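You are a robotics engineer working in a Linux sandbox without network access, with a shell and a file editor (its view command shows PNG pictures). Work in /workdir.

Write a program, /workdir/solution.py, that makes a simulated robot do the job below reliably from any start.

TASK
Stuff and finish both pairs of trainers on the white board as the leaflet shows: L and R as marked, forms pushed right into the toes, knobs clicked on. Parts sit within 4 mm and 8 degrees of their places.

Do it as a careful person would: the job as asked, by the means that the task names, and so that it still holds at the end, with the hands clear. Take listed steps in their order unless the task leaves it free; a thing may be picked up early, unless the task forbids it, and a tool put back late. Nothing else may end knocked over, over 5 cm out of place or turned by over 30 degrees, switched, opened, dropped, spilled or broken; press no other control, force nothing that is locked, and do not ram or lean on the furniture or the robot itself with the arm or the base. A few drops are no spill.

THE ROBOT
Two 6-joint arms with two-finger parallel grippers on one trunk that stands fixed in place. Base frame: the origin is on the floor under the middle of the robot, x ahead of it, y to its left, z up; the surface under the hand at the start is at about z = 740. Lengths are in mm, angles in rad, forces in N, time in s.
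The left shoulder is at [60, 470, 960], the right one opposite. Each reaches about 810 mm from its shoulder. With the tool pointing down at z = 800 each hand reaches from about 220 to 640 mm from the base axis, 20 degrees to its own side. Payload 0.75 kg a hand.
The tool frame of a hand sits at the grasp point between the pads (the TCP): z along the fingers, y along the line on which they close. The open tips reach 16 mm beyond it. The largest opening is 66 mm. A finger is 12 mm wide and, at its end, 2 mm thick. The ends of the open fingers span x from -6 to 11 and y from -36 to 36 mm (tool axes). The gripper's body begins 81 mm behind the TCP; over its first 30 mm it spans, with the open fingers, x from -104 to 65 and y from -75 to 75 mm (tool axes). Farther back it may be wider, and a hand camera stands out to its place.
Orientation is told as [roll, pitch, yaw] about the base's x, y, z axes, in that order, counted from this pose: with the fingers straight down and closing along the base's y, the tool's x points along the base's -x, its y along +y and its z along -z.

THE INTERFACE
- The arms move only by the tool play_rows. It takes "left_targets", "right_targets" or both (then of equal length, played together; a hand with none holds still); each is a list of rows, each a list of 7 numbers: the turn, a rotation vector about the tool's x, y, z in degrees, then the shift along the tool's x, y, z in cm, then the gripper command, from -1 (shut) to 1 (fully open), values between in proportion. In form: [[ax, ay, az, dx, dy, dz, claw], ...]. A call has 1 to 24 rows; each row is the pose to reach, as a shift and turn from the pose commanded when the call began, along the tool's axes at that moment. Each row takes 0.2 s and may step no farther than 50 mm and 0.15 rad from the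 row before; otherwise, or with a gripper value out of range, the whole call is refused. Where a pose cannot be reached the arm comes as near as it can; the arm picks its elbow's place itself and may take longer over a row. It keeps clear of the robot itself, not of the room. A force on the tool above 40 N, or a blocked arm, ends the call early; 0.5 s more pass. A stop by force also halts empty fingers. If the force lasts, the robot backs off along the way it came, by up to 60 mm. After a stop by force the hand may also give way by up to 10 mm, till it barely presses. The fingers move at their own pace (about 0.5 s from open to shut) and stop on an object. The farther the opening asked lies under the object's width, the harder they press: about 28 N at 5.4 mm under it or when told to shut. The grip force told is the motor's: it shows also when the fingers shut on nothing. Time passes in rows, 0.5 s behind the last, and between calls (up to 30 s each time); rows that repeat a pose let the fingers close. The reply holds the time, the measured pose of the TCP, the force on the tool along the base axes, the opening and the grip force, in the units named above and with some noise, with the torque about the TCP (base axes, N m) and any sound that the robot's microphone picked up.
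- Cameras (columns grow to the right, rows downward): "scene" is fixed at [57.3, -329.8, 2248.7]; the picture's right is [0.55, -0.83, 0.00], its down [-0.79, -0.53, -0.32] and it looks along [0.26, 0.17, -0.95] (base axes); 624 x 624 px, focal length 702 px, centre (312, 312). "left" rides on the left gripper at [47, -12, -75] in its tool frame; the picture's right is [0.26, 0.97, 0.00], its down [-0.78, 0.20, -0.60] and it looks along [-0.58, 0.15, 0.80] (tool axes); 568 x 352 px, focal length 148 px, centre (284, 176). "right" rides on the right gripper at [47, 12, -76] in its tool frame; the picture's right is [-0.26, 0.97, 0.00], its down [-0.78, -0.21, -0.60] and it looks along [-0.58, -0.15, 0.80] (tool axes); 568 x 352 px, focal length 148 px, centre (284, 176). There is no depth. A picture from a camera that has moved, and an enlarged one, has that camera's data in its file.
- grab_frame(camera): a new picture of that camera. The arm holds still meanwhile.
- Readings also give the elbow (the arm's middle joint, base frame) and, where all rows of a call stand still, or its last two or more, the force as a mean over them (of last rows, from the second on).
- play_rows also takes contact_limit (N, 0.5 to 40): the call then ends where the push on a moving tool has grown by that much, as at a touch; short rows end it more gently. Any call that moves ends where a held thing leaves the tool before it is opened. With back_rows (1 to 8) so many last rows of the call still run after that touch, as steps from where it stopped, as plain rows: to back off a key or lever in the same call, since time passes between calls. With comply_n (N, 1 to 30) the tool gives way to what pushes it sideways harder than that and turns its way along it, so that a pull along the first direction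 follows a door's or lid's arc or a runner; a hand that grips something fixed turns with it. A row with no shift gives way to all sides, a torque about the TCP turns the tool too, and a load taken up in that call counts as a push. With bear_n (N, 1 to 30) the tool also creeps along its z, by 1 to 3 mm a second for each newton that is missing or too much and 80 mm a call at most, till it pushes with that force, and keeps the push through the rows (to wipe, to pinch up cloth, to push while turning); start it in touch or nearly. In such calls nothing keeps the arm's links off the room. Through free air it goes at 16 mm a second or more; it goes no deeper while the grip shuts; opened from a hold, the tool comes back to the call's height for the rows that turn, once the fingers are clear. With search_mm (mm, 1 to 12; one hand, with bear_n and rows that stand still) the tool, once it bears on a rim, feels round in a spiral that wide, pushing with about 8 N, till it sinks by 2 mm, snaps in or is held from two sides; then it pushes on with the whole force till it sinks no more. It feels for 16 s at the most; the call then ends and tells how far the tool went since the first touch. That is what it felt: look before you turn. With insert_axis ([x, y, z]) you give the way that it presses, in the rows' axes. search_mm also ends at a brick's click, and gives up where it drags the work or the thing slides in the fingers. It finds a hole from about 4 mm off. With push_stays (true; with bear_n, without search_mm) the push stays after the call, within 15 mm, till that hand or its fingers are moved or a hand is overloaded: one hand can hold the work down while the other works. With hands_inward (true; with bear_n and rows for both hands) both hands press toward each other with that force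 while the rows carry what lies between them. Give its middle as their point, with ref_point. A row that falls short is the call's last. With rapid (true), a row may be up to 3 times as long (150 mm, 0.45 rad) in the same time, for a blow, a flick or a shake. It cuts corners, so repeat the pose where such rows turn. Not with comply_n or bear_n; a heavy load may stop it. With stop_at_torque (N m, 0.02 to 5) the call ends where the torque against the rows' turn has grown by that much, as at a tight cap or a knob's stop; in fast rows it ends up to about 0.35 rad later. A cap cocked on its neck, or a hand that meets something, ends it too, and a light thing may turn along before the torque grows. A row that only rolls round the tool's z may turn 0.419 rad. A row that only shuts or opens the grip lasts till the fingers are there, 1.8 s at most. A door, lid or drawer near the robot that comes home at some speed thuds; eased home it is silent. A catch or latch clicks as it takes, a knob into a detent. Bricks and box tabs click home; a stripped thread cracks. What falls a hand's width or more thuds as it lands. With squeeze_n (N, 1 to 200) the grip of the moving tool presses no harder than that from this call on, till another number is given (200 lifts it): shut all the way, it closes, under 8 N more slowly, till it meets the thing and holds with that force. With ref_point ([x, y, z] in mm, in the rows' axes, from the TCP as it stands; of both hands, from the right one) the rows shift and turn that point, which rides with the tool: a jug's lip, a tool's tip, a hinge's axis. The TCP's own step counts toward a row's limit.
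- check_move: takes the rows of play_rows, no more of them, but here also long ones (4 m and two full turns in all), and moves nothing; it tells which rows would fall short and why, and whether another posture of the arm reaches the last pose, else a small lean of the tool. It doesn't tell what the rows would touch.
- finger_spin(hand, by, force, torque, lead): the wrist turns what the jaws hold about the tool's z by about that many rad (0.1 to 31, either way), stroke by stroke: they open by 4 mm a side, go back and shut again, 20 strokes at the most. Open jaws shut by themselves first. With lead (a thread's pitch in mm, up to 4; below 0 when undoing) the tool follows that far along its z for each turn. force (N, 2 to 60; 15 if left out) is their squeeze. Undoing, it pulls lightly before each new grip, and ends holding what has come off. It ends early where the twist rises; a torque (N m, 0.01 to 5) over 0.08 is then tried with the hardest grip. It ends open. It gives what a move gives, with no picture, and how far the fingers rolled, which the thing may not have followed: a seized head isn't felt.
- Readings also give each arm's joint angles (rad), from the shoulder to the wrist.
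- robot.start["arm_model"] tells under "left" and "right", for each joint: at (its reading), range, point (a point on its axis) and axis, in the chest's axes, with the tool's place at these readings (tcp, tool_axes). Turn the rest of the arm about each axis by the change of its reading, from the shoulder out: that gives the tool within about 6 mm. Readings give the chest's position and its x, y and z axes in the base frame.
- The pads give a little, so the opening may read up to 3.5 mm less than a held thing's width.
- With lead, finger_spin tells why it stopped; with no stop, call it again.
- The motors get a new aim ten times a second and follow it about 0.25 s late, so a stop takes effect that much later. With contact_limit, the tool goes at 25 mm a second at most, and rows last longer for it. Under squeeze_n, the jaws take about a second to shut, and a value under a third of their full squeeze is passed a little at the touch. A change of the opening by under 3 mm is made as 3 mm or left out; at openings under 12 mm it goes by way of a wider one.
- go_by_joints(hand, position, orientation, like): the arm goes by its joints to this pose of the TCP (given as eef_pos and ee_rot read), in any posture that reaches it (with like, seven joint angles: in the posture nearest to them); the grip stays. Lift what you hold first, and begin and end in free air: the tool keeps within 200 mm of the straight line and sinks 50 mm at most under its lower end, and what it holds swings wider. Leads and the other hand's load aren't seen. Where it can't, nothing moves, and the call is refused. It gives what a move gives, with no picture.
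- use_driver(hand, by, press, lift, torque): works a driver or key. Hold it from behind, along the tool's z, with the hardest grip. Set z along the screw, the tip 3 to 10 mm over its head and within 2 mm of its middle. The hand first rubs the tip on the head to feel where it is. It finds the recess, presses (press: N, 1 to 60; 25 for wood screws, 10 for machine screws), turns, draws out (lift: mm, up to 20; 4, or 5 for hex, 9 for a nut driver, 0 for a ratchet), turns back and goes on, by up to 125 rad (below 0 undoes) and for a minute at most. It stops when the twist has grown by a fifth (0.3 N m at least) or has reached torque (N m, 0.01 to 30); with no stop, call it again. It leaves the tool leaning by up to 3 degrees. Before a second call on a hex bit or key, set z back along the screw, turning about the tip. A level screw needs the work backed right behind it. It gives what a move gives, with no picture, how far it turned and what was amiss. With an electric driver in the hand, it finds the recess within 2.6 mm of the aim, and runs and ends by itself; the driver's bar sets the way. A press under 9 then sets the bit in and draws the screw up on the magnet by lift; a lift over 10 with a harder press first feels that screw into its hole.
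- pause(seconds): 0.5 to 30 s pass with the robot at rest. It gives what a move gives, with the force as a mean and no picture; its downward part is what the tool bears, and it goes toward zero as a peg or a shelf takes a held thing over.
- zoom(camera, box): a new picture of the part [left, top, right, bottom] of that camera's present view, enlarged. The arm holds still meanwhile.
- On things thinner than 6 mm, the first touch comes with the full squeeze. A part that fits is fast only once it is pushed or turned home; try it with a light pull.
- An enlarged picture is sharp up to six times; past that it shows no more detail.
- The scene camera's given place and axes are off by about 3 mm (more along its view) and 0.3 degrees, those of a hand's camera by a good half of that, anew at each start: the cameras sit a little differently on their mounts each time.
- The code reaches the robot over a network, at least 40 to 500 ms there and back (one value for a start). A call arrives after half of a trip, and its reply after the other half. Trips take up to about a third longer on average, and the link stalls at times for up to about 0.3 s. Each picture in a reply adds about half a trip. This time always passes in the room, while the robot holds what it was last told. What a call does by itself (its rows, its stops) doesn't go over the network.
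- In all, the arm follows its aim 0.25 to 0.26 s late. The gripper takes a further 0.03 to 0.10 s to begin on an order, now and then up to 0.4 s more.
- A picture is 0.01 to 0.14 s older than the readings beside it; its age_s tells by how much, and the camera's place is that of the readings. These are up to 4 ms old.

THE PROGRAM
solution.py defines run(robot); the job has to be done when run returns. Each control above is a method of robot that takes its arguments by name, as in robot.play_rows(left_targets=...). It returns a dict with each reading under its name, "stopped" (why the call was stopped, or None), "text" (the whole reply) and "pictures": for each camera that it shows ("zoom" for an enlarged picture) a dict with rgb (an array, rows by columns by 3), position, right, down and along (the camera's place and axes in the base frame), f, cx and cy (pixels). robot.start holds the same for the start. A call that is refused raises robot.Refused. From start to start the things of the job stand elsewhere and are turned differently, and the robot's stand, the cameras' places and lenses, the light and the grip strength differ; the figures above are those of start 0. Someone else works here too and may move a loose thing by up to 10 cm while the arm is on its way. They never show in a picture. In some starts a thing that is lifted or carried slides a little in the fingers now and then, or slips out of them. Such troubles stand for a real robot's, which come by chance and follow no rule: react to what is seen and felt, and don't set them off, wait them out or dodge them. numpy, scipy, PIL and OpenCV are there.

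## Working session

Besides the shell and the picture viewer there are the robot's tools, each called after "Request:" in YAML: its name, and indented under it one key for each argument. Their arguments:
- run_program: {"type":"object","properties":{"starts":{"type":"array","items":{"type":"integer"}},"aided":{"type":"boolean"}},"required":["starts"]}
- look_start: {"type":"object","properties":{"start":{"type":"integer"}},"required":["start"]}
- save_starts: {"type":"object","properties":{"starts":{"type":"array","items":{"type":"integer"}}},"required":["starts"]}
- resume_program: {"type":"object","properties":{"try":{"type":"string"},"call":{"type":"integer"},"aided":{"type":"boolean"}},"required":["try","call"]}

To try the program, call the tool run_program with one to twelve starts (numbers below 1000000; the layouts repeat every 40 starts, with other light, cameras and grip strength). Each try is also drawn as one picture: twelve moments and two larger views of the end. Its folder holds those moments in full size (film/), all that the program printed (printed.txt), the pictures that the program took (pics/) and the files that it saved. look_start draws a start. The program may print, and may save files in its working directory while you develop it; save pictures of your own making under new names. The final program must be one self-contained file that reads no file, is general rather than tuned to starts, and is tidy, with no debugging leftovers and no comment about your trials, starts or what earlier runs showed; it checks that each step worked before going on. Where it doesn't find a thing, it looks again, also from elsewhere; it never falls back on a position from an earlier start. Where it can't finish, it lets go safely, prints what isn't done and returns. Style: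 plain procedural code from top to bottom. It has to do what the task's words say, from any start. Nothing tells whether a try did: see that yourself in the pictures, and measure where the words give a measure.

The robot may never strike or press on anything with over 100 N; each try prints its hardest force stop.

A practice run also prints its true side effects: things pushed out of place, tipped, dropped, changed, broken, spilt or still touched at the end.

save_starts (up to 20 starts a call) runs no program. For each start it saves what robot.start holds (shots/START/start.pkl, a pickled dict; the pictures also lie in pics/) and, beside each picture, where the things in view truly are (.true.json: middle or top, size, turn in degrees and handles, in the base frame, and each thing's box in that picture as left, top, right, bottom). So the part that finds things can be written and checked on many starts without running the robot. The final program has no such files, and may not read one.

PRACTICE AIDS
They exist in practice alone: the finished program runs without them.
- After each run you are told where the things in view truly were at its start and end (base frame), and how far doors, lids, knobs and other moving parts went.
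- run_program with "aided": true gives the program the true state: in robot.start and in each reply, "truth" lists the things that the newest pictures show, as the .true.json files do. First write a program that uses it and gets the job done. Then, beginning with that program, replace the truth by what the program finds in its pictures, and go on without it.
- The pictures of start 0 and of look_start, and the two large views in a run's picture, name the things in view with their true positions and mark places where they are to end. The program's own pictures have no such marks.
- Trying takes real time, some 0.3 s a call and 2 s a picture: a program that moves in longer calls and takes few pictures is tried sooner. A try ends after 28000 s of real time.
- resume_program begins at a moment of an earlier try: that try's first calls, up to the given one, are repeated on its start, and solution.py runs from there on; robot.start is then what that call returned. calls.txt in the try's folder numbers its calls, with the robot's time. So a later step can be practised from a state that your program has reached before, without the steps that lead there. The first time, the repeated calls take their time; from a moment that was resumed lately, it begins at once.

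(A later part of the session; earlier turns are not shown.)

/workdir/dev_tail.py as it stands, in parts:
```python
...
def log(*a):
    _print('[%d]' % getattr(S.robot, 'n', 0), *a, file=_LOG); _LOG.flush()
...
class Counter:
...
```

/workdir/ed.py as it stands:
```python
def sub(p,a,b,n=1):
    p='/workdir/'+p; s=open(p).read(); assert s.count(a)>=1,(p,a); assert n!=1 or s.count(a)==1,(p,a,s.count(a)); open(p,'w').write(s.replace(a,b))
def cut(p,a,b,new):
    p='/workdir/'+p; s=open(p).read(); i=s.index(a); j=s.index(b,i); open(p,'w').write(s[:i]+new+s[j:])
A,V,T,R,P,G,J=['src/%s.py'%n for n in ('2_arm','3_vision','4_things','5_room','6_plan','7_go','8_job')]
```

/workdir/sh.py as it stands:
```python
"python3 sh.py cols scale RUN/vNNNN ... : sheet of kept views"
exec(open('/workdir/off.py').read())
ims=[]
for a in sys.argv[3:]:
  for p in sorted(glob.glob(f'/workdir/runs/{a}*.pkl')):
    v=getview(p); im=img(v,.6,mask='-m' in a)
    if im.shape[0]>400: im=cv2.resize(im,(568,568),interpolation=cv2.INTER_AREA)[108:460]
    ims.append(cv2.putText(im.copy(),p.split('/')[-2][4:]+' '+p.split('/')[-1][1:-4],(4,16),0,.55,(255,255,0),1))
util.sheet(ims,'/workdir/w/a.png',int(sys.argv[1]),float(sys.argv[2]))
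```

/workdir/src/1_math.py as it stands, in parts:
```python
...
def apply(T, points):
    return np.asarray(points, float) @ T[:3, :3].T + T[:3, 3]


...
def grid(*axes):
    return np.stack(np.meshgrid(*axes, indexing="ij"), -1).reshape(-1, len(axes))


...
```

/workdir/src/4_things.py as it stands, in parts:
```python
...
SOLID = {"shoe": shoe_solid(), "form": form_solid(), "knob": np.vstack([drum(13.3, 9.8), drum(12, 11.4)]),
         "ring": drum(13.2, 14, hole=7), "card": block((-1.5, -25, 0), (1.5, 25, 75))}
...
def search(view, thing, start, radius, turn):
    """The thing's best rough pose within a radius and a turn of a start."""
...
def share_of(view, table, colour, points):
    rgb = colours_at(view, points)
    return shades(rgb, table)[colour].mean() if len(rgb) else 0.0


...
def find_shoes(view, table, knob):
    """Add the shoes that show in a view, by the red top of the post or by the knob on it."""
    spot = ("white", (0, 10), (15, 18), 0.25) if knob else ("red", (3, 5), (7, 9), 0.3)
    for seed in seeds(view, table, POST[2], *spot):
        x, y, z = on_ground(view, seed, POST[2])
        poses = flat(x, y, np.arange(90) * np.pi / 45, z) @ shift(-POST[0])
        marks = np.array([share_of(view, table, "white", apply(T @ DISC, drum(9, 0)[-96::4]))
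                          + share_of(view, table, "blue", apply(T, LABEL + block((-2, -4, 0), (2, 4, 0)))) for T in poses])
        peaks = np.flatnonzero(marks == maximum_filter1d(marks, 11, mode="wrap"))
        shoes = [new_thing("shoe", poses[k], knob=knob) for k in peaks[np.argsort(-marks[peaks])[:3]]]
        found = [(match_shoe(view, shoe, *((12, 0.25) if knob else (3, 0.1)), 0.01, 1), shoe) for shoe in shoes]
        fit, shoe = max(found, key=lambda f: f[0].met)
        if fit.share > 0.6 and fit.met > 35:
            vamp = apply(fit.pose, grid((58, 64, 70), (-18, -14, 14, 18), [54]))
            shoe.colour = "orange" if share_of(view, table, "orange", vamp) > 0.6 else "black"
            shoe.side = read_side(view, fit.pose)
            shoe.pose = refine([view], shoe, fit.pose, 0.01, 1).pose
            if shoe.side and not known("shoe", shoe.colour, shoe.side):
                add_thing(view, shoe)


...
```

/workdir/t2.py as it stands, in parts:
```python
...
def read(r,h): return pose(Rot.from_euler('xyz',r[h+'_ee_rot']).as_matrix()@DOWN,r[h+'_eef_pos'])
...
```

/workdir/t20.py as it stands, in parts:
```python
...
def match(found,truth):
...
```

```bash
cd /workdir; cat src/2_arm.py
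```

```text
# ---------------------------------------------------------------- true hand poses
# Each arm's errors are 18 numbers: joint offsets, the base's pose and the camera's seat.

ERROR_SIZE = np.r_[np.array([1.0, 0.6, 0.6, 2.5, 2.5, 2.5]) * DEG,
                   np.full(3, 0.25 * DEG), np.full(3, 6.0), np.full(3, 0.15 * DEG), np.full(3, 2.0)]


def true_tool(hand, q, errors=None):
    e = S.arm[hand].errors if errors is None else errors
    return nudge(e[6:12], shoulder(hand)) @ forward(hand, q + e[:6])


def true_seat(hand, errors=None):
    e = S.arm[hand].errors if errors is None else errors
    return nudge(e[12:], S.arm[hand].seat[:3, 3]) @ S.arm[hand].seat


def joints_for(hand, T):
    """The joint readings at which the hand truly has pose T."""
    e = S.arm[hand].errors
    return inverse(hand, inv(nudge(e[6:12], shoulder(hand))) @ T) - e[:6]


def take_readings(reply):
    for hand, arm in S.arm.items():
        R = Rotation.from_euler("xyz", reply[hand + "_ee_rot"]).as_matrix() @ DOWN
        arm.read = pose(R, reply[hand + "_eef_pos"])
        rounded, exact = np.delete(reply[hand + "_joint angles"], 2), inverse(hand, arm.read)
        arm.q = exact if abs(exact - rounded).max() < 0.01 else rounded
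        arm.width = reply[hand + "_gripper_width"]
    S.snapped |= "snap" in reply["text"] or "click" in reply["text"]


def where(hand):
    return true_tool(hand, S.arm[hand].q)


def fit_errors(hand):
    """Fit the arm's errors to every sighting of the board."""
    arm = S.arm[hand]

    def misfit(x):
        e = x * ERROR_SIZE
        seat = true_seat(hand, e)
        out = [x]
        for q, seen, weight in arm.sightings:
            C = true_tool(hand, q, e) @ seat
            out.append(weight @ np.r_[rotvec(C @ inv(seen)), C[:3, 3] - seen[:3, 3]])
        return np.concatenate(out)

    arm.errors = least_squares(misfit, arm.errors / ERROR_SIZE, loss="soft_l1", f_scale=2, max_nfev=12).x * ERROR_SIZE


# ---------------------------------------------------------------- moving
# A joint stops short of its command by its friction and the arm's weight, so every row leads it by that much.

LEVER = np.array([650, 650, 450, 150, 200, 20])
SIX = np.arange(6)


def leads(hand, q):
    """How far each joint's command has to be ahead of it, for a falling and for a rising angle."""
    upper, fore = (ry(q[1]) @ UPPER)[0] / 300, np.sin(q[1] + q[2])
    out = (rz(-SIDE[hand] * q[0]) @ forward(hand, q)[:3, 2])[0]
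    load = S.arm[hand].load * np.array([upper + fore + 0.7 * out, fore + 0.7 * out])
    return np.array([[-2.6, -9.6 - 28 * upper - 16.3 * fore - 4.8 * out - 2.5 * load[0],
                      -4.3 - 11.2 * fore - 3 * out - 2.5 * load[1], -2.9, -3.9, -1.9],
                     [2.8, 0.5 - 7.5 * upper - 0.5 * load[0], -1.7 + 2.3 * fore + 3 * out - 0.5 * load[1],
                      2.2, 4.7, 3.3]]) / 1000


def lose_commands():
    """After a stop, both arms are commanded to where they stand, which is known only roughly."""
    for arm in S.arm.values():
        arm.aim, arm.command, arm.lost = arm.q, arm.read, True


def play(hand, commands, **options):
    """Play commanded joint angles as rows."""
    arm = S.arm[hand]
    poses, last = [], arm.command
    for q in commands:
        T = forward(hand, q)
        n = int(max(apart(T, last) / 49, norm(rotvec(inv(last) @ T)) / 0.147)) + 1
        poses += [between(last, T, (i + 1) / n) for i in range(n)]
        last = T
    for i in range(0, len(poses), 24):
        steps = [inv(arm.command) @ T for T in poses[i:i + 24]]
        rows = [np.r_[rotvec(D) / DEG, D[:3, 3] / 10, arm.claw].tolist() for D in steps]
        reply = S.robot.play_rows(**{hand + "_targets": rows}, **options)
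        take_readings(reply)
        if reply["stopped"] or "out of reach" in reply["text"]:
            lose_commands()
            raise Trouble("the %s arm was stopped: %s" % (hand, reply["stopped"] or "out of reach"))
        arm.command = poses[i:i + 24][-1]
    arm.aim = commands[-1]


def follow(hand, path, **options):
    """Move through joint angles, leading each joint by its friction."""
    arm = S.arm[hand]
    lead, turned, commands = np.clip(arm.aim - arm.q, *leads(hand, arm.q)), arm.q.copy(), []
    for q in path:
        going = abs(q - turned) * LEVER > 0.35
        lead = np.where(going, leads(hand, q)[(q > turned).astype(int), SIX], lead)
        turned = np.where(going, q, turned)
        commands.append(turned + lead)
    play(hand, commands + commands[-1:], **options)


def glide(hand, *poses, step=12.0):
    """Move the hand along straight lines through the poses."""
    line = [where(hand)]
    for B in poses:
        A = line[-1]
        n = int(max(apart(A, B) / step, norm(rotvec(inv(A) @ B)) / min(0.11, step / 150))) + 1
        line += [between(A, B, (i + 1) / n) for i in range(n)]
    path = joints_for(hand, np.array(line))
    if not allowed(path[1:], 0.02).all() or abs(np.diff(path, axis=0)).max() > 0.6:
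        raise Trouble("a pose is out of the %s arm's reach" % hand)
    follow(hand, np.clip(path[1:], LOW, HIGH))


def press(hand, *poses, step):
    """Glide where the hand is meant to meet something. The caller checks how far it got."""
    try:
        glide(hand, *poses, step=step)
    except Trouble as trouble:
        print("While pressing,", trouble)


def settle(hand, T, within=1.5, tries=4):
    """Work off what is left between the hand and pose T, in free air."""
    trim = np.zeros(3)
    for i in range(tries):
        miss = T[:3, 3] - where(hand)[:3, 3]
        if norm(miss) < within:
            break
        trim += 0.5 * np.clip(miss, -4, 4) * (i > 0)
        glide(hand, shift(*trim) @ T)


def set_claw(hand, width, **options):
    """Open or shut the fingers to a width, the arm keeping still."""
    arm = S.arm[hand]
    arm.claw = float(np.clip(width / 33 - 1, -1, 1))
    play(hand, [arm.aim] * 3, **options)


def jump(hand, q):
    """Go by the joints in free air, which also makes the commanded pose known again."""
    arm = S.arm[hand]
    aim = q + leads(hand, q)[(q > arm.q).astype(int), SIX]
    T = forward(hand, aim)
    reply = S.robot.go_by_joints(hand=hand, position=T[:3, 3].tolist(), like=np.insert(aim, 2, 0).tolist(),
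                                 orientation=Rotation.from_matrix(T[:3, :3] @ DOWN).as_euler("xyz").tolist())
    take_readings(reply)
    arm.aim, arm.command, arm.lost = aim, T, False
    if reply["stopped"]:
        lose_commands()


def start_arms(robot):
    S.robot, S.snapped = robot, False
    S.arm = {hand: SimpleNamespace(errors=np.zeros(18), load=0.0, claw=1.0, sightings=[], leg=None)
             for hand in SIDE}
    take_readings(robot.start)
    for hand, arm in S.arm.items():
        arm.seat = inv(arm.read) @ camera_pose(robot.start["pictures"][hand])
    lose_commands()
```

```bash
cd /workdir; cat > /tmp/e2.py <<'EOF'
exec(open('/workdir/ed.py').read())
sub(T, '''            vamp = apply(fit.pose, grid((58, 64, 70), (-18, -14, 14, 18), [54]))
            shoe.colour = "orange" if share_of(view, table, "orange", vamp) > 0.6 else "black"
''', '''            upper = SOLID["shoe"][abs(SOLID["shoe"][:, 2] - 60) < 20]
            shoe.colour = "orange" if share_of(view, table, "orange", apply(fit.pose, upper)) > 0.19 else "black"
''')
EOF
python3 /tmp/e2.py
cat > t131.py <<'EOF'
import glob,re,collections
tot=collections.Counter(); sl=collections.Counter()
for d in sorted(glob.glob('runs/0[78]*_start*')):
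    try: L=open(d+'/log.txt').read().split('\n')
    except: continue
    if int(d[5:8])<72: continue
    step='';leg=None;n=0;out=[]
    for i,l in enumerate(L):
        m=re.search(r'STEP (\d+) (\w+) \((\d)?',l)
        if m: step=(int(m[1]),m[2],m[3])
        m=re.search(r'^\[(\d+)\]  leg (.*?) cost (\S+) (\w+) (\d+) to (.*)',l)
        if m: leg=m
        if leg and 'shoe' in leg[2] and ('held width' in l): tot[int(leg[5])]+=1; n+=1
        if 'left the tool' in l and leg:
            if 'shoe' in leg[2]: sl[int(leg[5])]+=1
            c=int(re.match(r'\[(\d+)',l)[1])
            out.append((step,leg[2],leg[4],int(leg[5]),c-int(leg[1]),re.search(r'row \d+',l)[0]))
    if out:
        print(d[5:],n)
        for o in out: print('    ',*o)
print(sum(tot.values()),sum(sl.values()))
print(sorted([(k,tot[k],sl[k]) for k in tot|sl if tot[k]+sl[k]>8 or sl[k]]))
EOF
python3 t131.py
```

```text
072_start135 6
     (1, 'seat_shoe', '0') black L shoe right 4 12 row 7
     (15, 'seat_shoe', '1') black R shoe left 4 9 row 4
075_start172 4
     (3, 'seat_shoe', '1') black R shoe left 215 13 row 5
075_start176 11
     (1, 'seat_shoe', '0') black L shoe right 9 11 row 4
     (2, 'pass_ahead', None) orange L shoe left 188 14 row 2
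075_start178 13
     (3, 'seat_shoe', '1') black R shoe left 3 12 row 5
     (31, 'seat_shoe', '2') orange L shoe right 26 12 row 4Traceback (most recent call last):
  File "/workdir/t131.py", line 16, in <module>
    c=int(re.match(r'\[(\d+)',l)[1])
          ~~~~~~~~~~~~~~~~~~~~~~^^^
TypeError: 'NoneType' object is not subscriptable
```

```bash
cd /workdir; cat src/6_plan.py
```

```text
# ---------------------------------------------------------------- grips
# A grip is the hand's pose in the frame of the thing.

HOVER = 55.0
TABLE_EDGE = -232.0


def pinch(x, z, toward, lean):
    """Fingers closing level about an upright axis at x, with their lowest corner at height z."""
    s = np.sin(lean)
    return flat(x, 0, toward, z) @ shift(10 * s, 0, 5 * abs(s)) @ tool((0, 0, 0), 0.0, lean) @ inv(TIP)


def grip_set(poses, costs, widths, opening, parting=None, finishing=None):
    """Grips with their costs, the widths that the fingers may read, and their opening before and after.

    Only the first few (finishing) can bring the thing to its goal.
    """
    return SimpleNamespace(poses=poses, costs=costs, widths=widths, opening=opening, parting=parting or opening,
                           finishing=finishing or len(poses))


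def grips_of(thing):
    if thing.kind == "form":
        lean, roll = grid((40, 47, 54), (0, 180)).T
        from_behind = tool((6.5, 0, 7), 0.0, lean * DEG, roll * DEG) @ inv(TIP)
        upright = pinch(4, 4, *grid((0, 180), (0, 20)).T * DEG)
        costs = np.r_[(lean - 40) / 14 + roll / 180, np.full(len(upright), 0.2)]
        return grip_set(np.r_[from_behind, upright], costs, (49, 59), 66, finishing=len(from_behind))
    if thing.kind == "card":
        face, lean, skew = grid((0, 180), (25, *range(32, 61, 4)), (0, -6, 6, -12, 12, -17, 17)).T * DEG
        s = np.sin(skew)
        poses = pose(rz(face) @ ry(-lean) @ rx(skew) @ DOWN, (0, 0, 71.5)) @ shift(-2, -4 * s, 25 * abs(s) - 11)
        costs = (lean - 0.7) ** 2 + (6 / np.tan(lean) ** 2 + 8) * skew ** 2 + 2 * (abs(skew) > 15 * DEG)
        return grip_set(poses, costs, (43, 55), 66, 58)
    toward, lean = grid(np.arange(0, 360, 15), (-35, -20, 0, 12, 24, 30, 35, 40, 46, 54)).T * DEG
    costs = 2 * (lean - 0.2) ** 2
    if thing.kind == "ring":
        return grip_set(pinch(0, 8, toward, lean), costs, (22.5, 28.5), 35, 30)
    if thing.kind == "knob":
        return grip_set(pinch(0, 1.5, toward, lean), costs, (22.5, 28.5), 35)
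    if thing.knob:
        return grip_set(pinch(POST[0], KNOB_ON + 0.5, toward, lean), costs, (22.5, 28.5), 35)
    return grip_set(pinch(POST[0], 68, toward, lean), costs, (16, 22.5), 33)


def stand_grips():
    """Grips on the card's stand, the fingers reaching down on both sides of the card."""
    toward, lean = grid((90, 270), (-20, -10, 0, 12, 24, 35)).T * DEG
    return grip_set(pinch(0, 2, toward, lean), 2 * lean ** 2, (10, 18), 34)


# ---------------------------------------------------------------- places
# A place is the path of a thing's poses from free air to where it is let go, and what using it costs.

def place(path, cost=0.0):
    return SimpleNamespace(path=np.array(path), cost=cost)


def from_over(T, cost=0.0, height=HOVER):
    return place([shift(z=height) @ T, T], cost)


def bay_pose(bay):
    return S.board @ flat(3.3, BAY_Y[bay], 0.0, BAY_FLOOR)


def form_places(shoe):
    """Nose down into the collar, then forward and rising under the tongue; rolled if the arm needs that to reach."""
    x, z, pitch = np.array([(-78, 125, 45), (-78, 96, 45), (-67, 78, 45), (-60, 73, 45), (-52, 73, 40), (-41, 75, 36),
                            (-15, 73, 35)]).T
    return [place(shoe.pose @ shift(x, -14 * roll, z + 12 * abs(roll)) @ pose(rx(roll) @ ry(pitch * DEG)), 8 * abs(roll))
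            for roll in np.array([0, -7, 7]) * DEG]


def knob_places(shoe):
    return [from_over(shoe.pose @ flat(POST[0], 0, yaw, KNOB_ON), height=30) for yaw in np.arange(24) * np.pi / 12]


def ring_places(colour):
    """Down the peg, or only part of the way where the hand has no room."""
    return [from_over(S.board @ flat(*PEGS[colour], yaw, z), (z - 18) / 10, 54 - z)
            for z, yaw in grid((18, 26, 31), np.arange(24) * np.pi / 12)]


def card_places():
    """Into the slot; where the arm falls short of that, tipped and leaning back with one corner in first."""
    tips = np.array([4, 7, 10, 12, 14, 16])
    places = []
    for face, tip, back in grid((0, 180), np.r_[0, tips, -tips], range(0, 22, 3)):
        T = card_in_mouth(tip, back) @ pose(rz(face * DEG))
        rise = TABLE + SLOT_TOP + 16 - apply(T, SOLID["card"])[:, 2].min()
        places.append(from_over(T, (abs(tip) / 7.5) ** 3 + (back / 11) ** 3 + 0.05 * (abs(tip) + back), rise))
    return places


def stand_poses(card, T):
    """Free poses on the table for the card in its stand, too near to pose T to be out of place."""
    turn, x, y = grid((0, -23, 23), (0, -14, 14), (-36, 36)).T
    poses = flat(T[0, 3] + x, T[1, 3] + y, heading(T) + turn * DEG, TABLE + CARD_IN_STAND)
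    footprint = apply_each(poses, STAND[::5])
    free = room_without(card)[cells_of(footprint)][..., 3].max(1) < TABLE + 1
    return poses[free & (apply(inv(S.board), footprint)[..., 0].min(1) > TABLE_EDGE)]


def resting_places(thing, room, goal):
    """Free places where a thing can be set down to be taken anew, none of them its goal."""
    if thing.kind == "card":
        return []
    turns = np.arange(0, 360, 30) if thing.kind in ("shoe", "form") else [0]
    spots = [(*spot, 0) for spot in grid((-203, -185, -167, -130, -90, -45, 10, 65, 120), np.arange(-550, 551, 50), turns)]
    if thing.kind == "shoe":
        spots += list(grid([3.3], BAY_Y, (0, 180), [BAY_FLOOR]))
        spots += list(grid((-35, 0, 35), BAY_Y, (60, 90, 120, -60, -90, -120), [BOARD_TOP]))
    x, y, yaw, z = np.array(spots).T
    on_board = flat(x, y, yaw * DEG, z)
    poses, points = S.board @ on_board, SOLID[thing.kind][::11]
    footprint = apply_each(on_board, points)
    free = room[cells_of(apply_each(poses, points))][..., 4].max(1) < TABLE + 1 + BOARD_TOP * (z > 0)
    free &= (footprint[..., 0].min(1) > TABLE_EDGE) & (abs(footprint[..., 1]).max(1) < 590)
    free &= (apart(poses, goal) > 20) | (abs(wrap(heading(poses) - heading(goal))) > 0.5)
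    return [from_over(T, apart(T, thing.pose) / 600 + 0.5 * (T[2, 3] > TABLE + 12)) for T in poses[free]]


# ---------------------------------------------------------------- planning

REGRIP = 3.0


def strain(hand, paths):
    """What it costs an arm to follow paths (along the first axis): more near its limits, endless beyond them."""
    q = joints_for(hand, paths)
    slack = np.minimum(q - LOW - [0, 0, 0.06, 0, 0.08, 0], HIGH - q - [0.04, 0.008, 0.04, 0.04, 0.04, 0.04]).min(0)
    cramped = (q[..., 2] > 2.65).any(0)
    cost = np.sum([1, 3, 3, 1, 2, 1] * np.clip(1 - slack / [0.1, 0.16, 0.4, 0.2, 0.25, 0.2], 0, 1) ** 2, -1)
    return np.where((slack > 0).all(-1) & ~cramped & (np.ptp(q, axis=0) < 1.2).all(-1), cost, np.inf)


def crowding(gap):
    return np.where(gap < -0.1, np.inf, np.clip(10 - gap, 0, 10) ** 2 / 20 + 8 * (gap < 2.4))


def path_costs(hand, room, paths, opening):
    costs = strain(hand, paths)
    k = np.flatnonzero(np.isfinite(costs))
    costs[k] += crowding(hand_clearance(room, hand, paths[:, k], opening).min(0))
    return costs


def cheapest_legs(costs, ends):
    """The cheapest way from place 0 to a place with a finite end cost, as its cost and up to four (from, to, hold)."""
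    to_go, steps = ends, []
    for _ in range(4):
        onward = costs + to_go[:, None]
        through = costs + onward.min(0) + REGRIP
        hold, better = through.argmin(1), through.min(1) < to_go
        steps.append((better, hold, onward.argmin(0)[hold]))
        to_go = np.minimum(to_go, through.min(1))
    legs, here = [], 0
    for better, hold, to in steps[::-1]:
        if better[here]:
            legs.append((here, to[here], hold[here]))
            here = to[here]
    return to_go[0], legs


def plan(thing, goals, host=None, grips=None):
    """The first leg of the best way to get a thing to one of its goals, or None.

    A hold is a hand with a grip; one that has missed the thing costs more.
    The host is the thing that it goes into, which the fingers may come close to.
    """
    grips, room = grips or grips_of(thing), room_without(thing)
    inner_room = room if host is None else room_without(thing, host)
    hands = np.repeat(list(SIDE), len(grips.costs))
    held, cargo = np.tile(grips.poses, (2, 1, 1)), SOLID[thing.kind][::7]
    places, costs, checked = [], [], set()

    def add(more):
        for spot in more:
            paths = spot.path[:, None] @ grips.poses
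            places.append(spot)
            costs.append(np.concatenate([strain(hand, paths) + (grips.costs + spot.cost) / 2 for hand in SIDE]))

    def check(i):
        checked.add(i)
        around, opening = (inner_room, grips.parting) if 0 < i <= len(goals) else (room, grips.opening)
        for hand in SIDE:
            k = np.flatnonzero(np.isfinite(costs[i]) & (hands == hand))
            gaps = hand_clearance(around, hand, places[i].path[1:, None] @ held[k], opening)
            costs[i][k] += crowding(gaps.min(0))

    def way(a, b, k):
        ends = [joints_for(hands[k], places[i].path[0] @ held[k]) for i in (a, b)]
        return route(hands[k], *ends, room, grips.widths[1], apply(inv(held[k]), cargo), thing.kind == "shoe")

    def best():
        for _ in range(300):
            ends = np.array([spot.cost / 2 if 0 < i <= len(goals) else np.inf for i, spot in enumerate(places)])
            cost, legs = cheapest_legs(np.array(costs), ends)
            fresh = {i for leg in legs for i in leg[:2]} - checked
            for i in fresh:
                check(i)
            if not fresh:
                blocked = [leg for leg in legs if way(*leg) is None]
                if not blocked:
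                    return cost, legs
                costs[blocked[0][1]][blocked[0][2]] = np.inf
        return np.inf, []

    add([from_over(thing.pose), *goals])
    for hand, T in thing.misses:
        costs[0] += 3 * ((hands == hand) & (norm(rotvec(inv(T) @ thing.pose @ held)) < 0.3))
    for cost in costs[1:]:
        cost.reshape(2, -1)[:, grips.finishing:] = np.inf
    cost, legs = best()
    if cost > 2 * REGRIP:
        add(resting_places(thing, room, goals[0].path[-1]))
        cost, legs = best()
    if not legs:
        return None
    _, to, k = legs[0]
    return SimpleNamespace(thing=thing, cost=cost, hand=str(hands[k]), grip=held[k], grips=grips, path=places[to].path,
                           last=len(legs) == 1)


def cost_with(card, T, thing, places):
    """What it would cost the arms to bring a thing to one of its places if the card stood at pose T."""
    now, card.pose = card.pose, T
    leg = plan(thing, places)
    card.pose = now
    return np.inf if leg is None else leg.cost


def plan_nudge(card):
    """The cost, the hand and its poses that best push the card upright where it leans back in the slot."""
    x, y, _ = apply(inv(S.board) @ card.pose, [0, 0, 66])
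    short, toward, lean = grid(range(3, 14, 2), (25, 30, 35, 40), (48, 52, 56)).T
    room, found = room_without(card), []
    for hand, side in SIDE.items():
        fingers = tool((0, y - 18 * side, 88), side * toward * DEG, lean * DEG) @ inv(TIP)
        paths = S.board @ np.array([shift(x - 14, 0, 45) @ fingers, shift(x - 14, 0, 8) @ fingers, shift(SLOT - short) @ fingers])
        costs = path_costs(hand, room, paths, 0) + short
        found.append((costs.min(), hand, paths[:, costs.argmin()]))
    return min(found, key=lambda f: f[0])


# Paths of the shut fingertips in a shoe: x, y toward the little toe, z and forward lean in degrees.
# A stroke presses on the form and drags it. The push goes in behind it and lifts the tongue as it follows.
# Both bear toward the little toe, whose wall guides the form to the middle.
STROKES = [((-55, 0, 125, lean), (-59, 0, 58, lean), (-59, 0, 41, lean), (-30, 1, 45, lean), (-35, 0, 64, lean + 5),
            (-56, 0, 40, lean), (-49, 0, 37, lean + 3), (-42, 1, 36, 15), (-34, 2, 36, 18), (-27, 3, 36, 20)) for lean in (10, 1)]
TONGUE_ARC = np.array([(-21.5, 24, 22), (-18, 28, 26), (-14, 33, 30), (-10.5, 38, 34), (-7.5, 42, 37), (-3, 43, 38)])
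FIRST_PUSH, FULL_PUSH = (-18, -11.5, 2), (-18, -7.5, 2)
FORM_HOME, FORM_AHEAD, FORM_GAIN = 46.2, 61.0, 1.65


def push_steps(meet, depth, drift):
    """The push that meets the form at x = meet, goes on to x = depth and bears aside by drift on the way."""
    x = np.interp(range(5), (0, 2, 4), (-21.5, meet, depth))
    z, lean = (np.interp(x, TONGUE_ARC[:, 0], column) for column in TONGUE_ARC.T[1:])
    arc = np.c_[x, drift * np.array([-0.3, -0.3, -0.3, 0.2, 0.7]), z, lean]
    eased = arc[-1] + (-3.5, -0.4 * drift, 2, 0)
    return [(-44, 0, 90, 20), (-44, 0, 60, 20), (-44, 0, 41, 20), (-27, 1, 39, 20), (-32, 0, 39, 20), (-32, 0, 25, 18),
            *arc, eased, arc[-1] + (-0.5, 0, 0.5, 1), eased, (-35, 0, 48, 22)]


def finger_path(side, steps, aside, yaw):
    """The hand's poses in a shoe for a path of the fingertips, leaning aside and turned about the collar."""
    x, y, z, lean = np.array(steps, float).T
    turned = shift(x - 12, y * OUTWARD[side], 56) @ pose(rz(yaw) @ rx(aside)) @ shift(12, 0, (z - 56) / np.cos(aside))
    return turned @ tool((0, 0, 0), 0.0, lean * DEG, np.pi) @ inv(TIP)


def plan_fingers(shoe, choices):
    """The cost, the hand and its poses in the shoe that best follow one of the paths."""
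    ways = grid(range(len(choices)), np.arange(-24, 25, 6) * DEG, np.arange(-21, 22, 7) * DEG)
    paths = np.stack([finger_path(shoe.side, choices[int(i)], aside, yaw) for i, aside, yaw in ways], 1)
    room, found = room_without(shoe), []
    for hand in SIDE:
        costs = path_costs(hand, room, shoe.pose @ paths, 0) + ways[:, 0] + 20 * ways[:, 1] ** 2 + 15 * ways[:, 2] ** 2
        found.append((costs.min(), hand, paths[:, costs.argmin()]))
    return min(found, key=lambda f: f[0])


def stuffing_cost(shoe, T):
    """What it would cost the arms to stuff a shoe that stood at pose T; endless if the fingers must lean far aside.

    The bays are served from the left, so the forms on that side have to be used up first.
    """
    forms = [form for form in known("form") if form.pose[1, 3] > S.board[1, 3]] or known("form")
    now, shoe.pose = shoe.pose, T
    fingers = plan_fingers(shoe, STROKES)[0] + plan_fingers(shoe, [push_steps(*FULL_PUSH)])[0]
    legs = [plan(form, form_places(shoe), shoe) for form in forms if fingers < 4]
    shoe.pose = now
    return 4 * fingers + min([leg.cost for leg in legs if leg is not None], default=np.inf)


def work_places(shoe):
    """Free places beside the board, the toe against its edge, for a shoe that cannot be stuffed in its bay."""
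    x, side = grid((-60, -20, 20, 60), (-1, 1)).T
    poses, body = S.board @ flat(x, 313 * side, -side * np.pi / 2, 0), SOLID["shoe"][::11]
    free = room_without(shoe)[cells_of(apply_each(poses, body[body[:, 0] < 95]))][..., 4].max(1) < TABLE + 1
    return [from_over(T, stuffing_cost(shoe, T)) for T in poses[free]]
```

```bash
cd /workdir; sed -i "s/if 'left the tool' in l and leg:/if 'left the tool' in l and leg and l.startswith('['):/" t131.py; python3 t131.py
```

```text
072_start135 6
     (1, 'seat_shoe', '0') black L shoe right 4 12 row 7
     (15, 'seat_shoe', '1') black R shoe left 4 9 row 4
075_start172 4
     (3, 'seat_shoe', '1') black R shoe left 215 13 row 5
075_start176 11
     (1, 'seat_shoe', '0') black L shoe right 9 11 row 4
     (2, 'pass_ahead', None) orange L shoe left 188 14 row 2
075_start178 13
     (3, 'seat_shoe', '1') black R shoe left 3 12 row 5
     (31, 'seat_shoe', '2') orange L shoe right 26 12 row 4
076_start4 2
      form left 0 64 row 19
077_start14 2
      black L shoe right 56 8 row 5
078_start208 6
     (29, 'seat_shoe', '1') black R shoe left 4 7 row 4
078_start213 9
     (1, 'seat_shoe', '0') black L shoe left 175 10 row 5
078_start219 5
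     (1, 'seat_shoe', '0') black L shoe left 74 13 row 1
079_start258 14
     (39, 'slot_card', None) card right 44 8 row 4
080_start28 10
     (15, 'seat_shoe', '1') black R shoe left 217 11 row 2
080_start29 6
     (3, 'seat_shoe', '1') black R shoe left 3 6 row 4
     (39, 'slot_card', None) card left 15 8 row 4
081_start323 14
     (3, 'seat_shoe', '1') black R shoe left 229 13 row 1
081_start326 12
     (16, 'bring_near', '2') orange L shoe right 28 12 row 6
081_start333 10
     (12, 'put_form', '1') form left 6 9 row 4
081_start334 12
     (5, 'seat_shoe', '3') orange R shoe right 15 9 row 5
081_start336 12
     (10, 'seat_shoe', '0') black L shoe left 214 7 row 1
081_start338 14
     (3, 'seat_shoe', '1') black R shoe left 218 9 row 4
081_start343 10
     (4, 'seat_shoe', '2') orange L shoe right 4 7 row 4
082_start327 5
     (1, 'seat_shoe', '0') black L shoe right 194 12 row 5
082_start336 12
     (2, 'pass_ahead', None) orange L shoe right 216 13 row 9
     (10, 'seat_shoe', '0') black L shoe left 224 7 row 4
084_start403 13
     (2, 'pass_ahead', None) orange L shoe left 137 7 row 4
     (2, 'pass_ahead', None) orange L shoe right 174 10 row 5
     (3, 'seat_shoe', '1') black R shoe left 218 9 row 2
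     (28, 'seat_shoe', '3') orange R shoe right 14 9 row 3
084_start414 10
     (22, 'seat_shoe', '2') orange L shoe right 28 8 row 7
084_start418 16
     (10, 'seat_shoe', '0') black L shoe left 225 8 row 4
     (33, 'seat_shoe', '1') black R shoe left 218 12 row 4
803 29
[(3, 65, 2), (4, 31, 4), (9, 6, 1), (14, 23, 1), (15, 12, 1), (19, 15, 0), (23, 12, 0), (24, 24, 0), (26, 39, 1), (27, 10, 0), (28, 30, 2), (29, 22, 0), (33, 11, 0), (39, 17, 0), (56, 7, 1), (65, 9, 0), (74, 1, 1), (95, 12, 0), (137, 6, 1), (174, 15, 1), (175, 8, 1), (177, 12, 0), (188, 12, 1), (194, 7, 1), (198, 10, 0), (214, 15, 1), (215, 7, 1), (216, 27, 1), (217, 21, 1), (218, 40, 3), (224, 0, 1), (225, 0, 1), (227, 21, 0), (228, 14, 0), (229, 19, 1), (233, 14, 0), (237, 12, 0)]
```

```bash
cd /workdir; ls runs/084_start414/v07[7-9]* runs/084_start414/v080* | head -20; python3 sh.py 2 1.0 084_start414/v078 084_start414/v0791 084_start414/v0799
```

```text
runs/084_start414/v0782_table.pkl
runs/084_start414/v0785_lookout.pkl
runs/084_start414/v0787_lookout.pkl
runs/084_start414/v0789_lookout.pkl
runs/084_start414/v0791_lookout.pkl
runs/084_start414/v0793_lookout.pkl
runs/084_start414/v0795_lookout.pkl
runs/084_start414/v0797_lookout.pkl
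runs/084_start414/v0799_lookout.pkl
runs/084_start414/v0801_lookout.pkl
runs/084_start414/v0803_lookout.pkl
runs/084_start414/v0805_lookout.pkl
runs/084_start414/v0809_lookout.pkl
```

View /workdir/w/a.png

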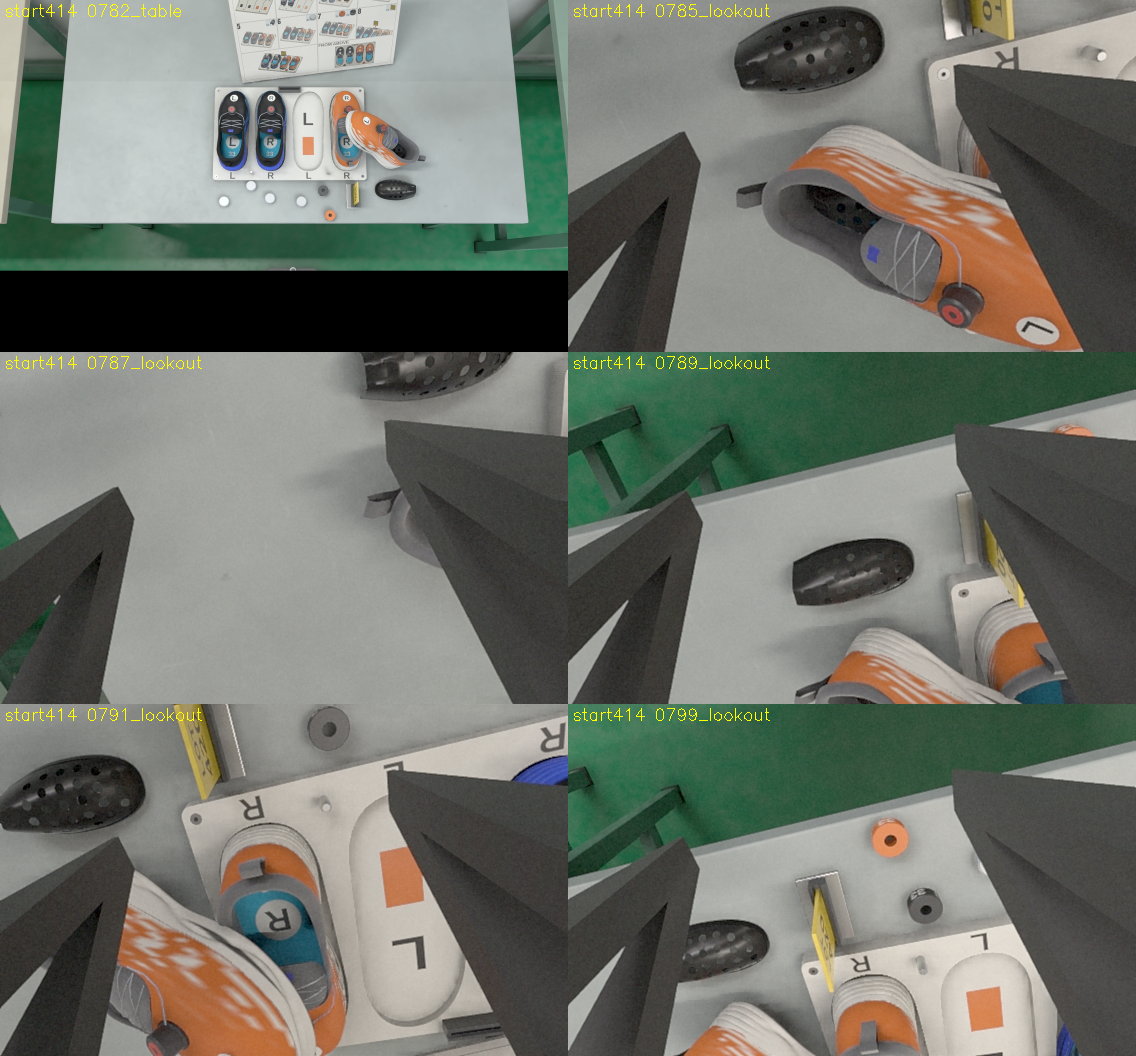

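```bash
cd /workdir; sed -n 1,235p src/3_vision.py | grep -v '^$' | awk '/^def (rate|steps_across|align|from_above|hide|make_view|look|mask_arm)\(/{p=1} /^def /&&!/^def (rate|steps_across|align|from_above|hide|make_view|look|mask_arm)\(/{p=0} p'; grep -n "def route" -A48 src/5_room.py; grep "survey" runs/084_start414/log.txt | cut -c1-600 | sed -n 3,4p
```

```text
def make_view(picture, place):
    """A picture with its camera's true pose and the colour channels in which edges are sought."""
    rgb = np.asarray(picture["rgb"]).astype(np.float32)
    r, g, b = np.moveaxis(cv2.GaussianBlur(rgb, (0, 0), 0.8), 2, 0)
    return SimpleNamespace(rgb=rgb, place=place, f=picture["f"], centre=np.array([picture["cx"], picture["cy"]]) - 0.5,
                           size=np.array(rgb.shape[1::-1]), channels=np.stack([b, r - g, r - b, b - g]),
                           free=np.ones(rgb.shape[:2], bool), blurred={})
def from_above(view, frame, half, grain):
    """The view laid flat on the plane of a frame: colours, where they are valid, and each cell's place."""
    x, y = np.meshgrid(np.arange(half[0], -half[0] - 1e-6, -grain), np.arange(half[1], -half[1] - 1e-6, -grain),
                       indexing="ij")
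    points = apply(frame, np.stack([x, y, 0 * x], -1))
    uv, depth = pixels(view, points)
    valid = in_view(view, uv, depth)
    uv = np.clip(uv, -1, view.size).astype(np.float32)
    return cv2.remap(view.rgb, uv[..., 0], uv[..., 1], cv2.INTER_LINEAR), valid, points
def hide(view, points):
    """Mark what lies behind the hull of the points as not seen."""
    hull = cv2.convexHull(np.clip(pixels(view, points)[0], -2e4, 2e4).astype(np.int32))
    view.free &= cv2.fillConvexPoly(np.zeros(view.free.shape, np.uint8), hull, 1) == 0
def mask_arm(view, hand, q):
    cube, T = grid((-1, 1), (-1, 1), (-1, 1)), forward(hand, q)
    joints = [shoulder(hand) - [0, 0, 150], shoulder(hand), elbow(hand, q), apply(T, [0, 0, -HAND])]
    for a, b, girth in zip(joints, joints[1:], (70, 45, 35)):
        hide(view, np.vstack([a + girth * cube, b + girth * cube]))
    hide(view, apply(T, np.vstack([grid((-105, 60), (-75, 75), (-75, -140)), grid([0], (-36, 36), (16, -200))])))
def look(camera, points=None):
    """A new view from a camera, enlarged on the given points."""
    whole = S.whole[camera]
    whole.place = S.scene_place if camera == "scene" else where(camera) @ true_seat(camera)
    box = None if points is None else zoom_box(whole, points)
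    if box is None or box[2] - box[0] > 0.95 * whole.size[0]:
        picture = S.robot.grab_frame(camera=camera)["pictures"][camera]
    else:
        picture = S.robot.zoom(camera=camera, box=box)["pictures"]["zoom"]
    view = make_view(picture, whole.place)
    if camera != "scene":
        view.q, view.hand = S.arm[camera].q, where(camera)
        mask_fingers(view, S.arm[camera].width)
    return view
def align(views, model, start, doubt, reaches=(10, 6, 4, 3, 2, 2), centre=None):
    """Refine the pose of a model on the edges in the views.
    model(view, pose) gives edges in the thing's frame; doubt is how far the start may be off
    (three turns about centre, three shifts). Gives the pose, the number of edges that were met,
    their share of those in view, and the information matrix.
    """
    centre = start[:3, 3] if centre is None else centre
    d, prior = np.zeros(6), np.diag(np.asarray(doubt, float) ** -2)
    for reach in reaches:
        T = nudge(d, centre) @ start
        shapes = [model(view, T) for view in views]
        hits = [find_edges(view, moved(T, edges), reach) for view, edges in zip(views, shapes)]
        scale = 0.25 * reach
        for _ in range(3):
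            T = nudge(d, centre) @ start
            info, pull, met, shown = np.zeros((6, 6)), np.zeros(6), 0, 0
            for view, edges, (uv, n, weight, visible) in zip(views, shapes, hits):
                P = apply(T, edges[:, :3])
                now, depth = pixels(view, P)
                miss = np.sum((uv - now) * n, 1) * visible
                G = np.c_[view.f * n, -np.sum(n * (now - view.centre), 1)] / np.maximum(depth, 15)[:, None]
                G = G @ view.place[:3, :3].T * visible[:, None]
                J = np.c_[np.cross(P - centre - d[3:], G), G]
                k = weight / (1 + (miss / scale) ** 2) / max(1, scale) ** 2
                info, pull = info + J.T @ (J * k[:, None]), pull + J.T @ (k * miss)
                met, shown = met + np.sum((weight > 0) & (abs(miss) < 0.6 * reach)), shown + visible.sum()
            d = d + np.linalg.solve(info + prior, pull - prior @ d)
    return SimpleNamespace(pose=nudge(d, centre) @ start, met=met, shown=shown, share=met / max(shown, 1), info=info)
def steps_across(view, edges, poses, blur):
    """The picture's step across each of the edges, at each of the poses."""
    if blur not in view.blurred:
        view.blurred[blur] = np.stack([cv2.GaussianBlur(c, (0, 0), blur) for c in view.channels])
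    uv, depth = pixels(view, apply_each(poses, edges[:, :3]))
    t = pixels(view, apply_each(poses, edges[:, :3] + 0.2 * edges[:, 3:6]))[0] - uv
    n = np.stack([-t[..., 1], t[..., 0]], -1) * blur / (norm(t)[..., None] + 1e-9)
    step = sample(view.blurred[blur], edges[:, 6], uv + n) - sample(view.blurred[blur], edges[:, 6], uv - n)
    return step * in_view(view, uv, depth)
def rate(view, edges, poses, blur):
    """How well the edges lie on steps in the picture, at each of the poses."""
    return np.clip(steps_across(view, edges, poses, blur), -10, 25).mean(1)
# ---------------------------------------------------------------- the board
FLOOR, TOP = 9.0, 17.0
BAY_FLOOR, BOARD_TOP = 8.0, 16.0
BAY_Y = (150.0, 50.0, -50.0, -150.0)
SLOT, SLOT_TOP, PEG_TOP = 119.0, 31.0, 36.0
PEGS = {"black": (-110.0, 100.0), "orange": (-110.0, -100.0)}
GLYPH = {"L": [np.array([[17.3, 12], [-17.3, 12], [-17.3, -13.7], [-11.9, -13.7], [-11.9, 5], [17.3, 5]])],
         "R": [np.array([[16.6, 14.2], [-16.7, 14.2], [-16.7, 7.4], [-3.9, 7.4], [-3.9, -1], [-16.7, -8.9],
                         [-16.7, -16.3], [-3, -7.5], [-0.7, -11.5], [3.8, -14.5], [8.9, -14.7], [13.3, -12.5],
                         [15.6, -9], [16.6, -4.6]]),
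               np.array([[11.3, 7.5], [11.3, -2.8], [10.9, -5.4], [8.7, -7.7], [4.2, -7.7], [2.4, -6.3],
                         [1.3, -4.3], [1.3, 7.5]])]}
86:def route(hand, start, end, room, opening, cargo=None, level=False):
87-    """The lowest clear way between two postures as rows of joint angles, slower near things; or None."""
88-    turns = [None]
89-    if level:
90-        short = heading(forward(hand, end) @ inv(forward(hand, start)))
91-        turns = [short, short - 2 * np.pi * np.sign(short)]
92-    for rise in (0, 25, 55, 90, 130, 190):
93-        for turn in turns:
94-            path = raised_path(hand, start, end, rise, turn)
95-            if not allowed(path).all() and allowed(start) or abs(np.diff(path, axis=0)).max() > 0.45:
96-                continue
97-            poses = true_tool(hand, path)
98-            gaps = hand_clearance(room, hand, poses, opening)
99-            if cargo is not None:
100-                gaps = np.minimum(gaps, clearance(room, poses, cargo))
101-            if gaps[12:-12].min() < 10 or gaps[:12].min() < min(gaps[0], 10) - 3 or gaps[-12:].min() < min(gaps[-1], 10) - 3:
102-                continue
103-            pace = np.max([apart(poses[1:], poses[:-1]) / np.clip(2.2 * gaps[1:], 16, 44),
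104-                           norm(rotvec(inv(poses[:-1]) @ poses[1:])) / 0.13, abs(np.diff(path, axis=0)).max(1) / 0.25], 0)
105-            along = np.r_[0, np.cumsum(pace + 1e-6)]
106-            return resample(path, along, np.linspace(0, along[-1], int(along[-1]) + 2)[1:])
107-    return None
[831] survey False (-578.2 -15.4 -740.0 @-0.1) black_R_shoe(3.0 49.5 8.0 @-2.7) black_L_shoe(2.4 149.7 8.0 @-1.7) orange_R_shoe(1.8 -150.4 8.0 @0.2) card(-169.1 -168.2 5.0 @-90.0) form(-152.1 -275.5 -0.0 @88.1) orange_ring(-220.2 -105.3 0.0 @-0.1) black_ring(-155.0 -88.2 0.0 @-0.1) knob(-141.7 101.8 -0.0 @-0.1) knob(-183.3 171.9 -0.0 @-0.1) knob(-175.2 51.8 -0.0 @-0.1) knob(-183.7 -30.8 0.0 @-0.1) off [0. 0. 0.]
[886] survey False (-578.2 -15.4 -740.0 @-0.1) black_R_shoe(3.0 49.5 8.0 @-2.7) black_L_shoe(2.4 149.7 8.0 @-1.7) orange_R_shoe(1.8 -150.4 8.0 @0.2) card(-169.1 -168.2 5.0 @-90.0) form(-152.1 -275.5 -0.0 @88.1) orange_ring(-220.2 -105.3 0.0 @-0.1) black_ring(-155.0 -88.2 0.0 @-0.1) knob(-141.7 101.8 -0.0 @-0.1) knob(-183.3 171.9 -0.0 @-0.1) knob(-175.2 51.8 -0.0 @-0.1) knob(-183.7 -30.8 0.0 @-0.1) off [0. 0. 0.]
```

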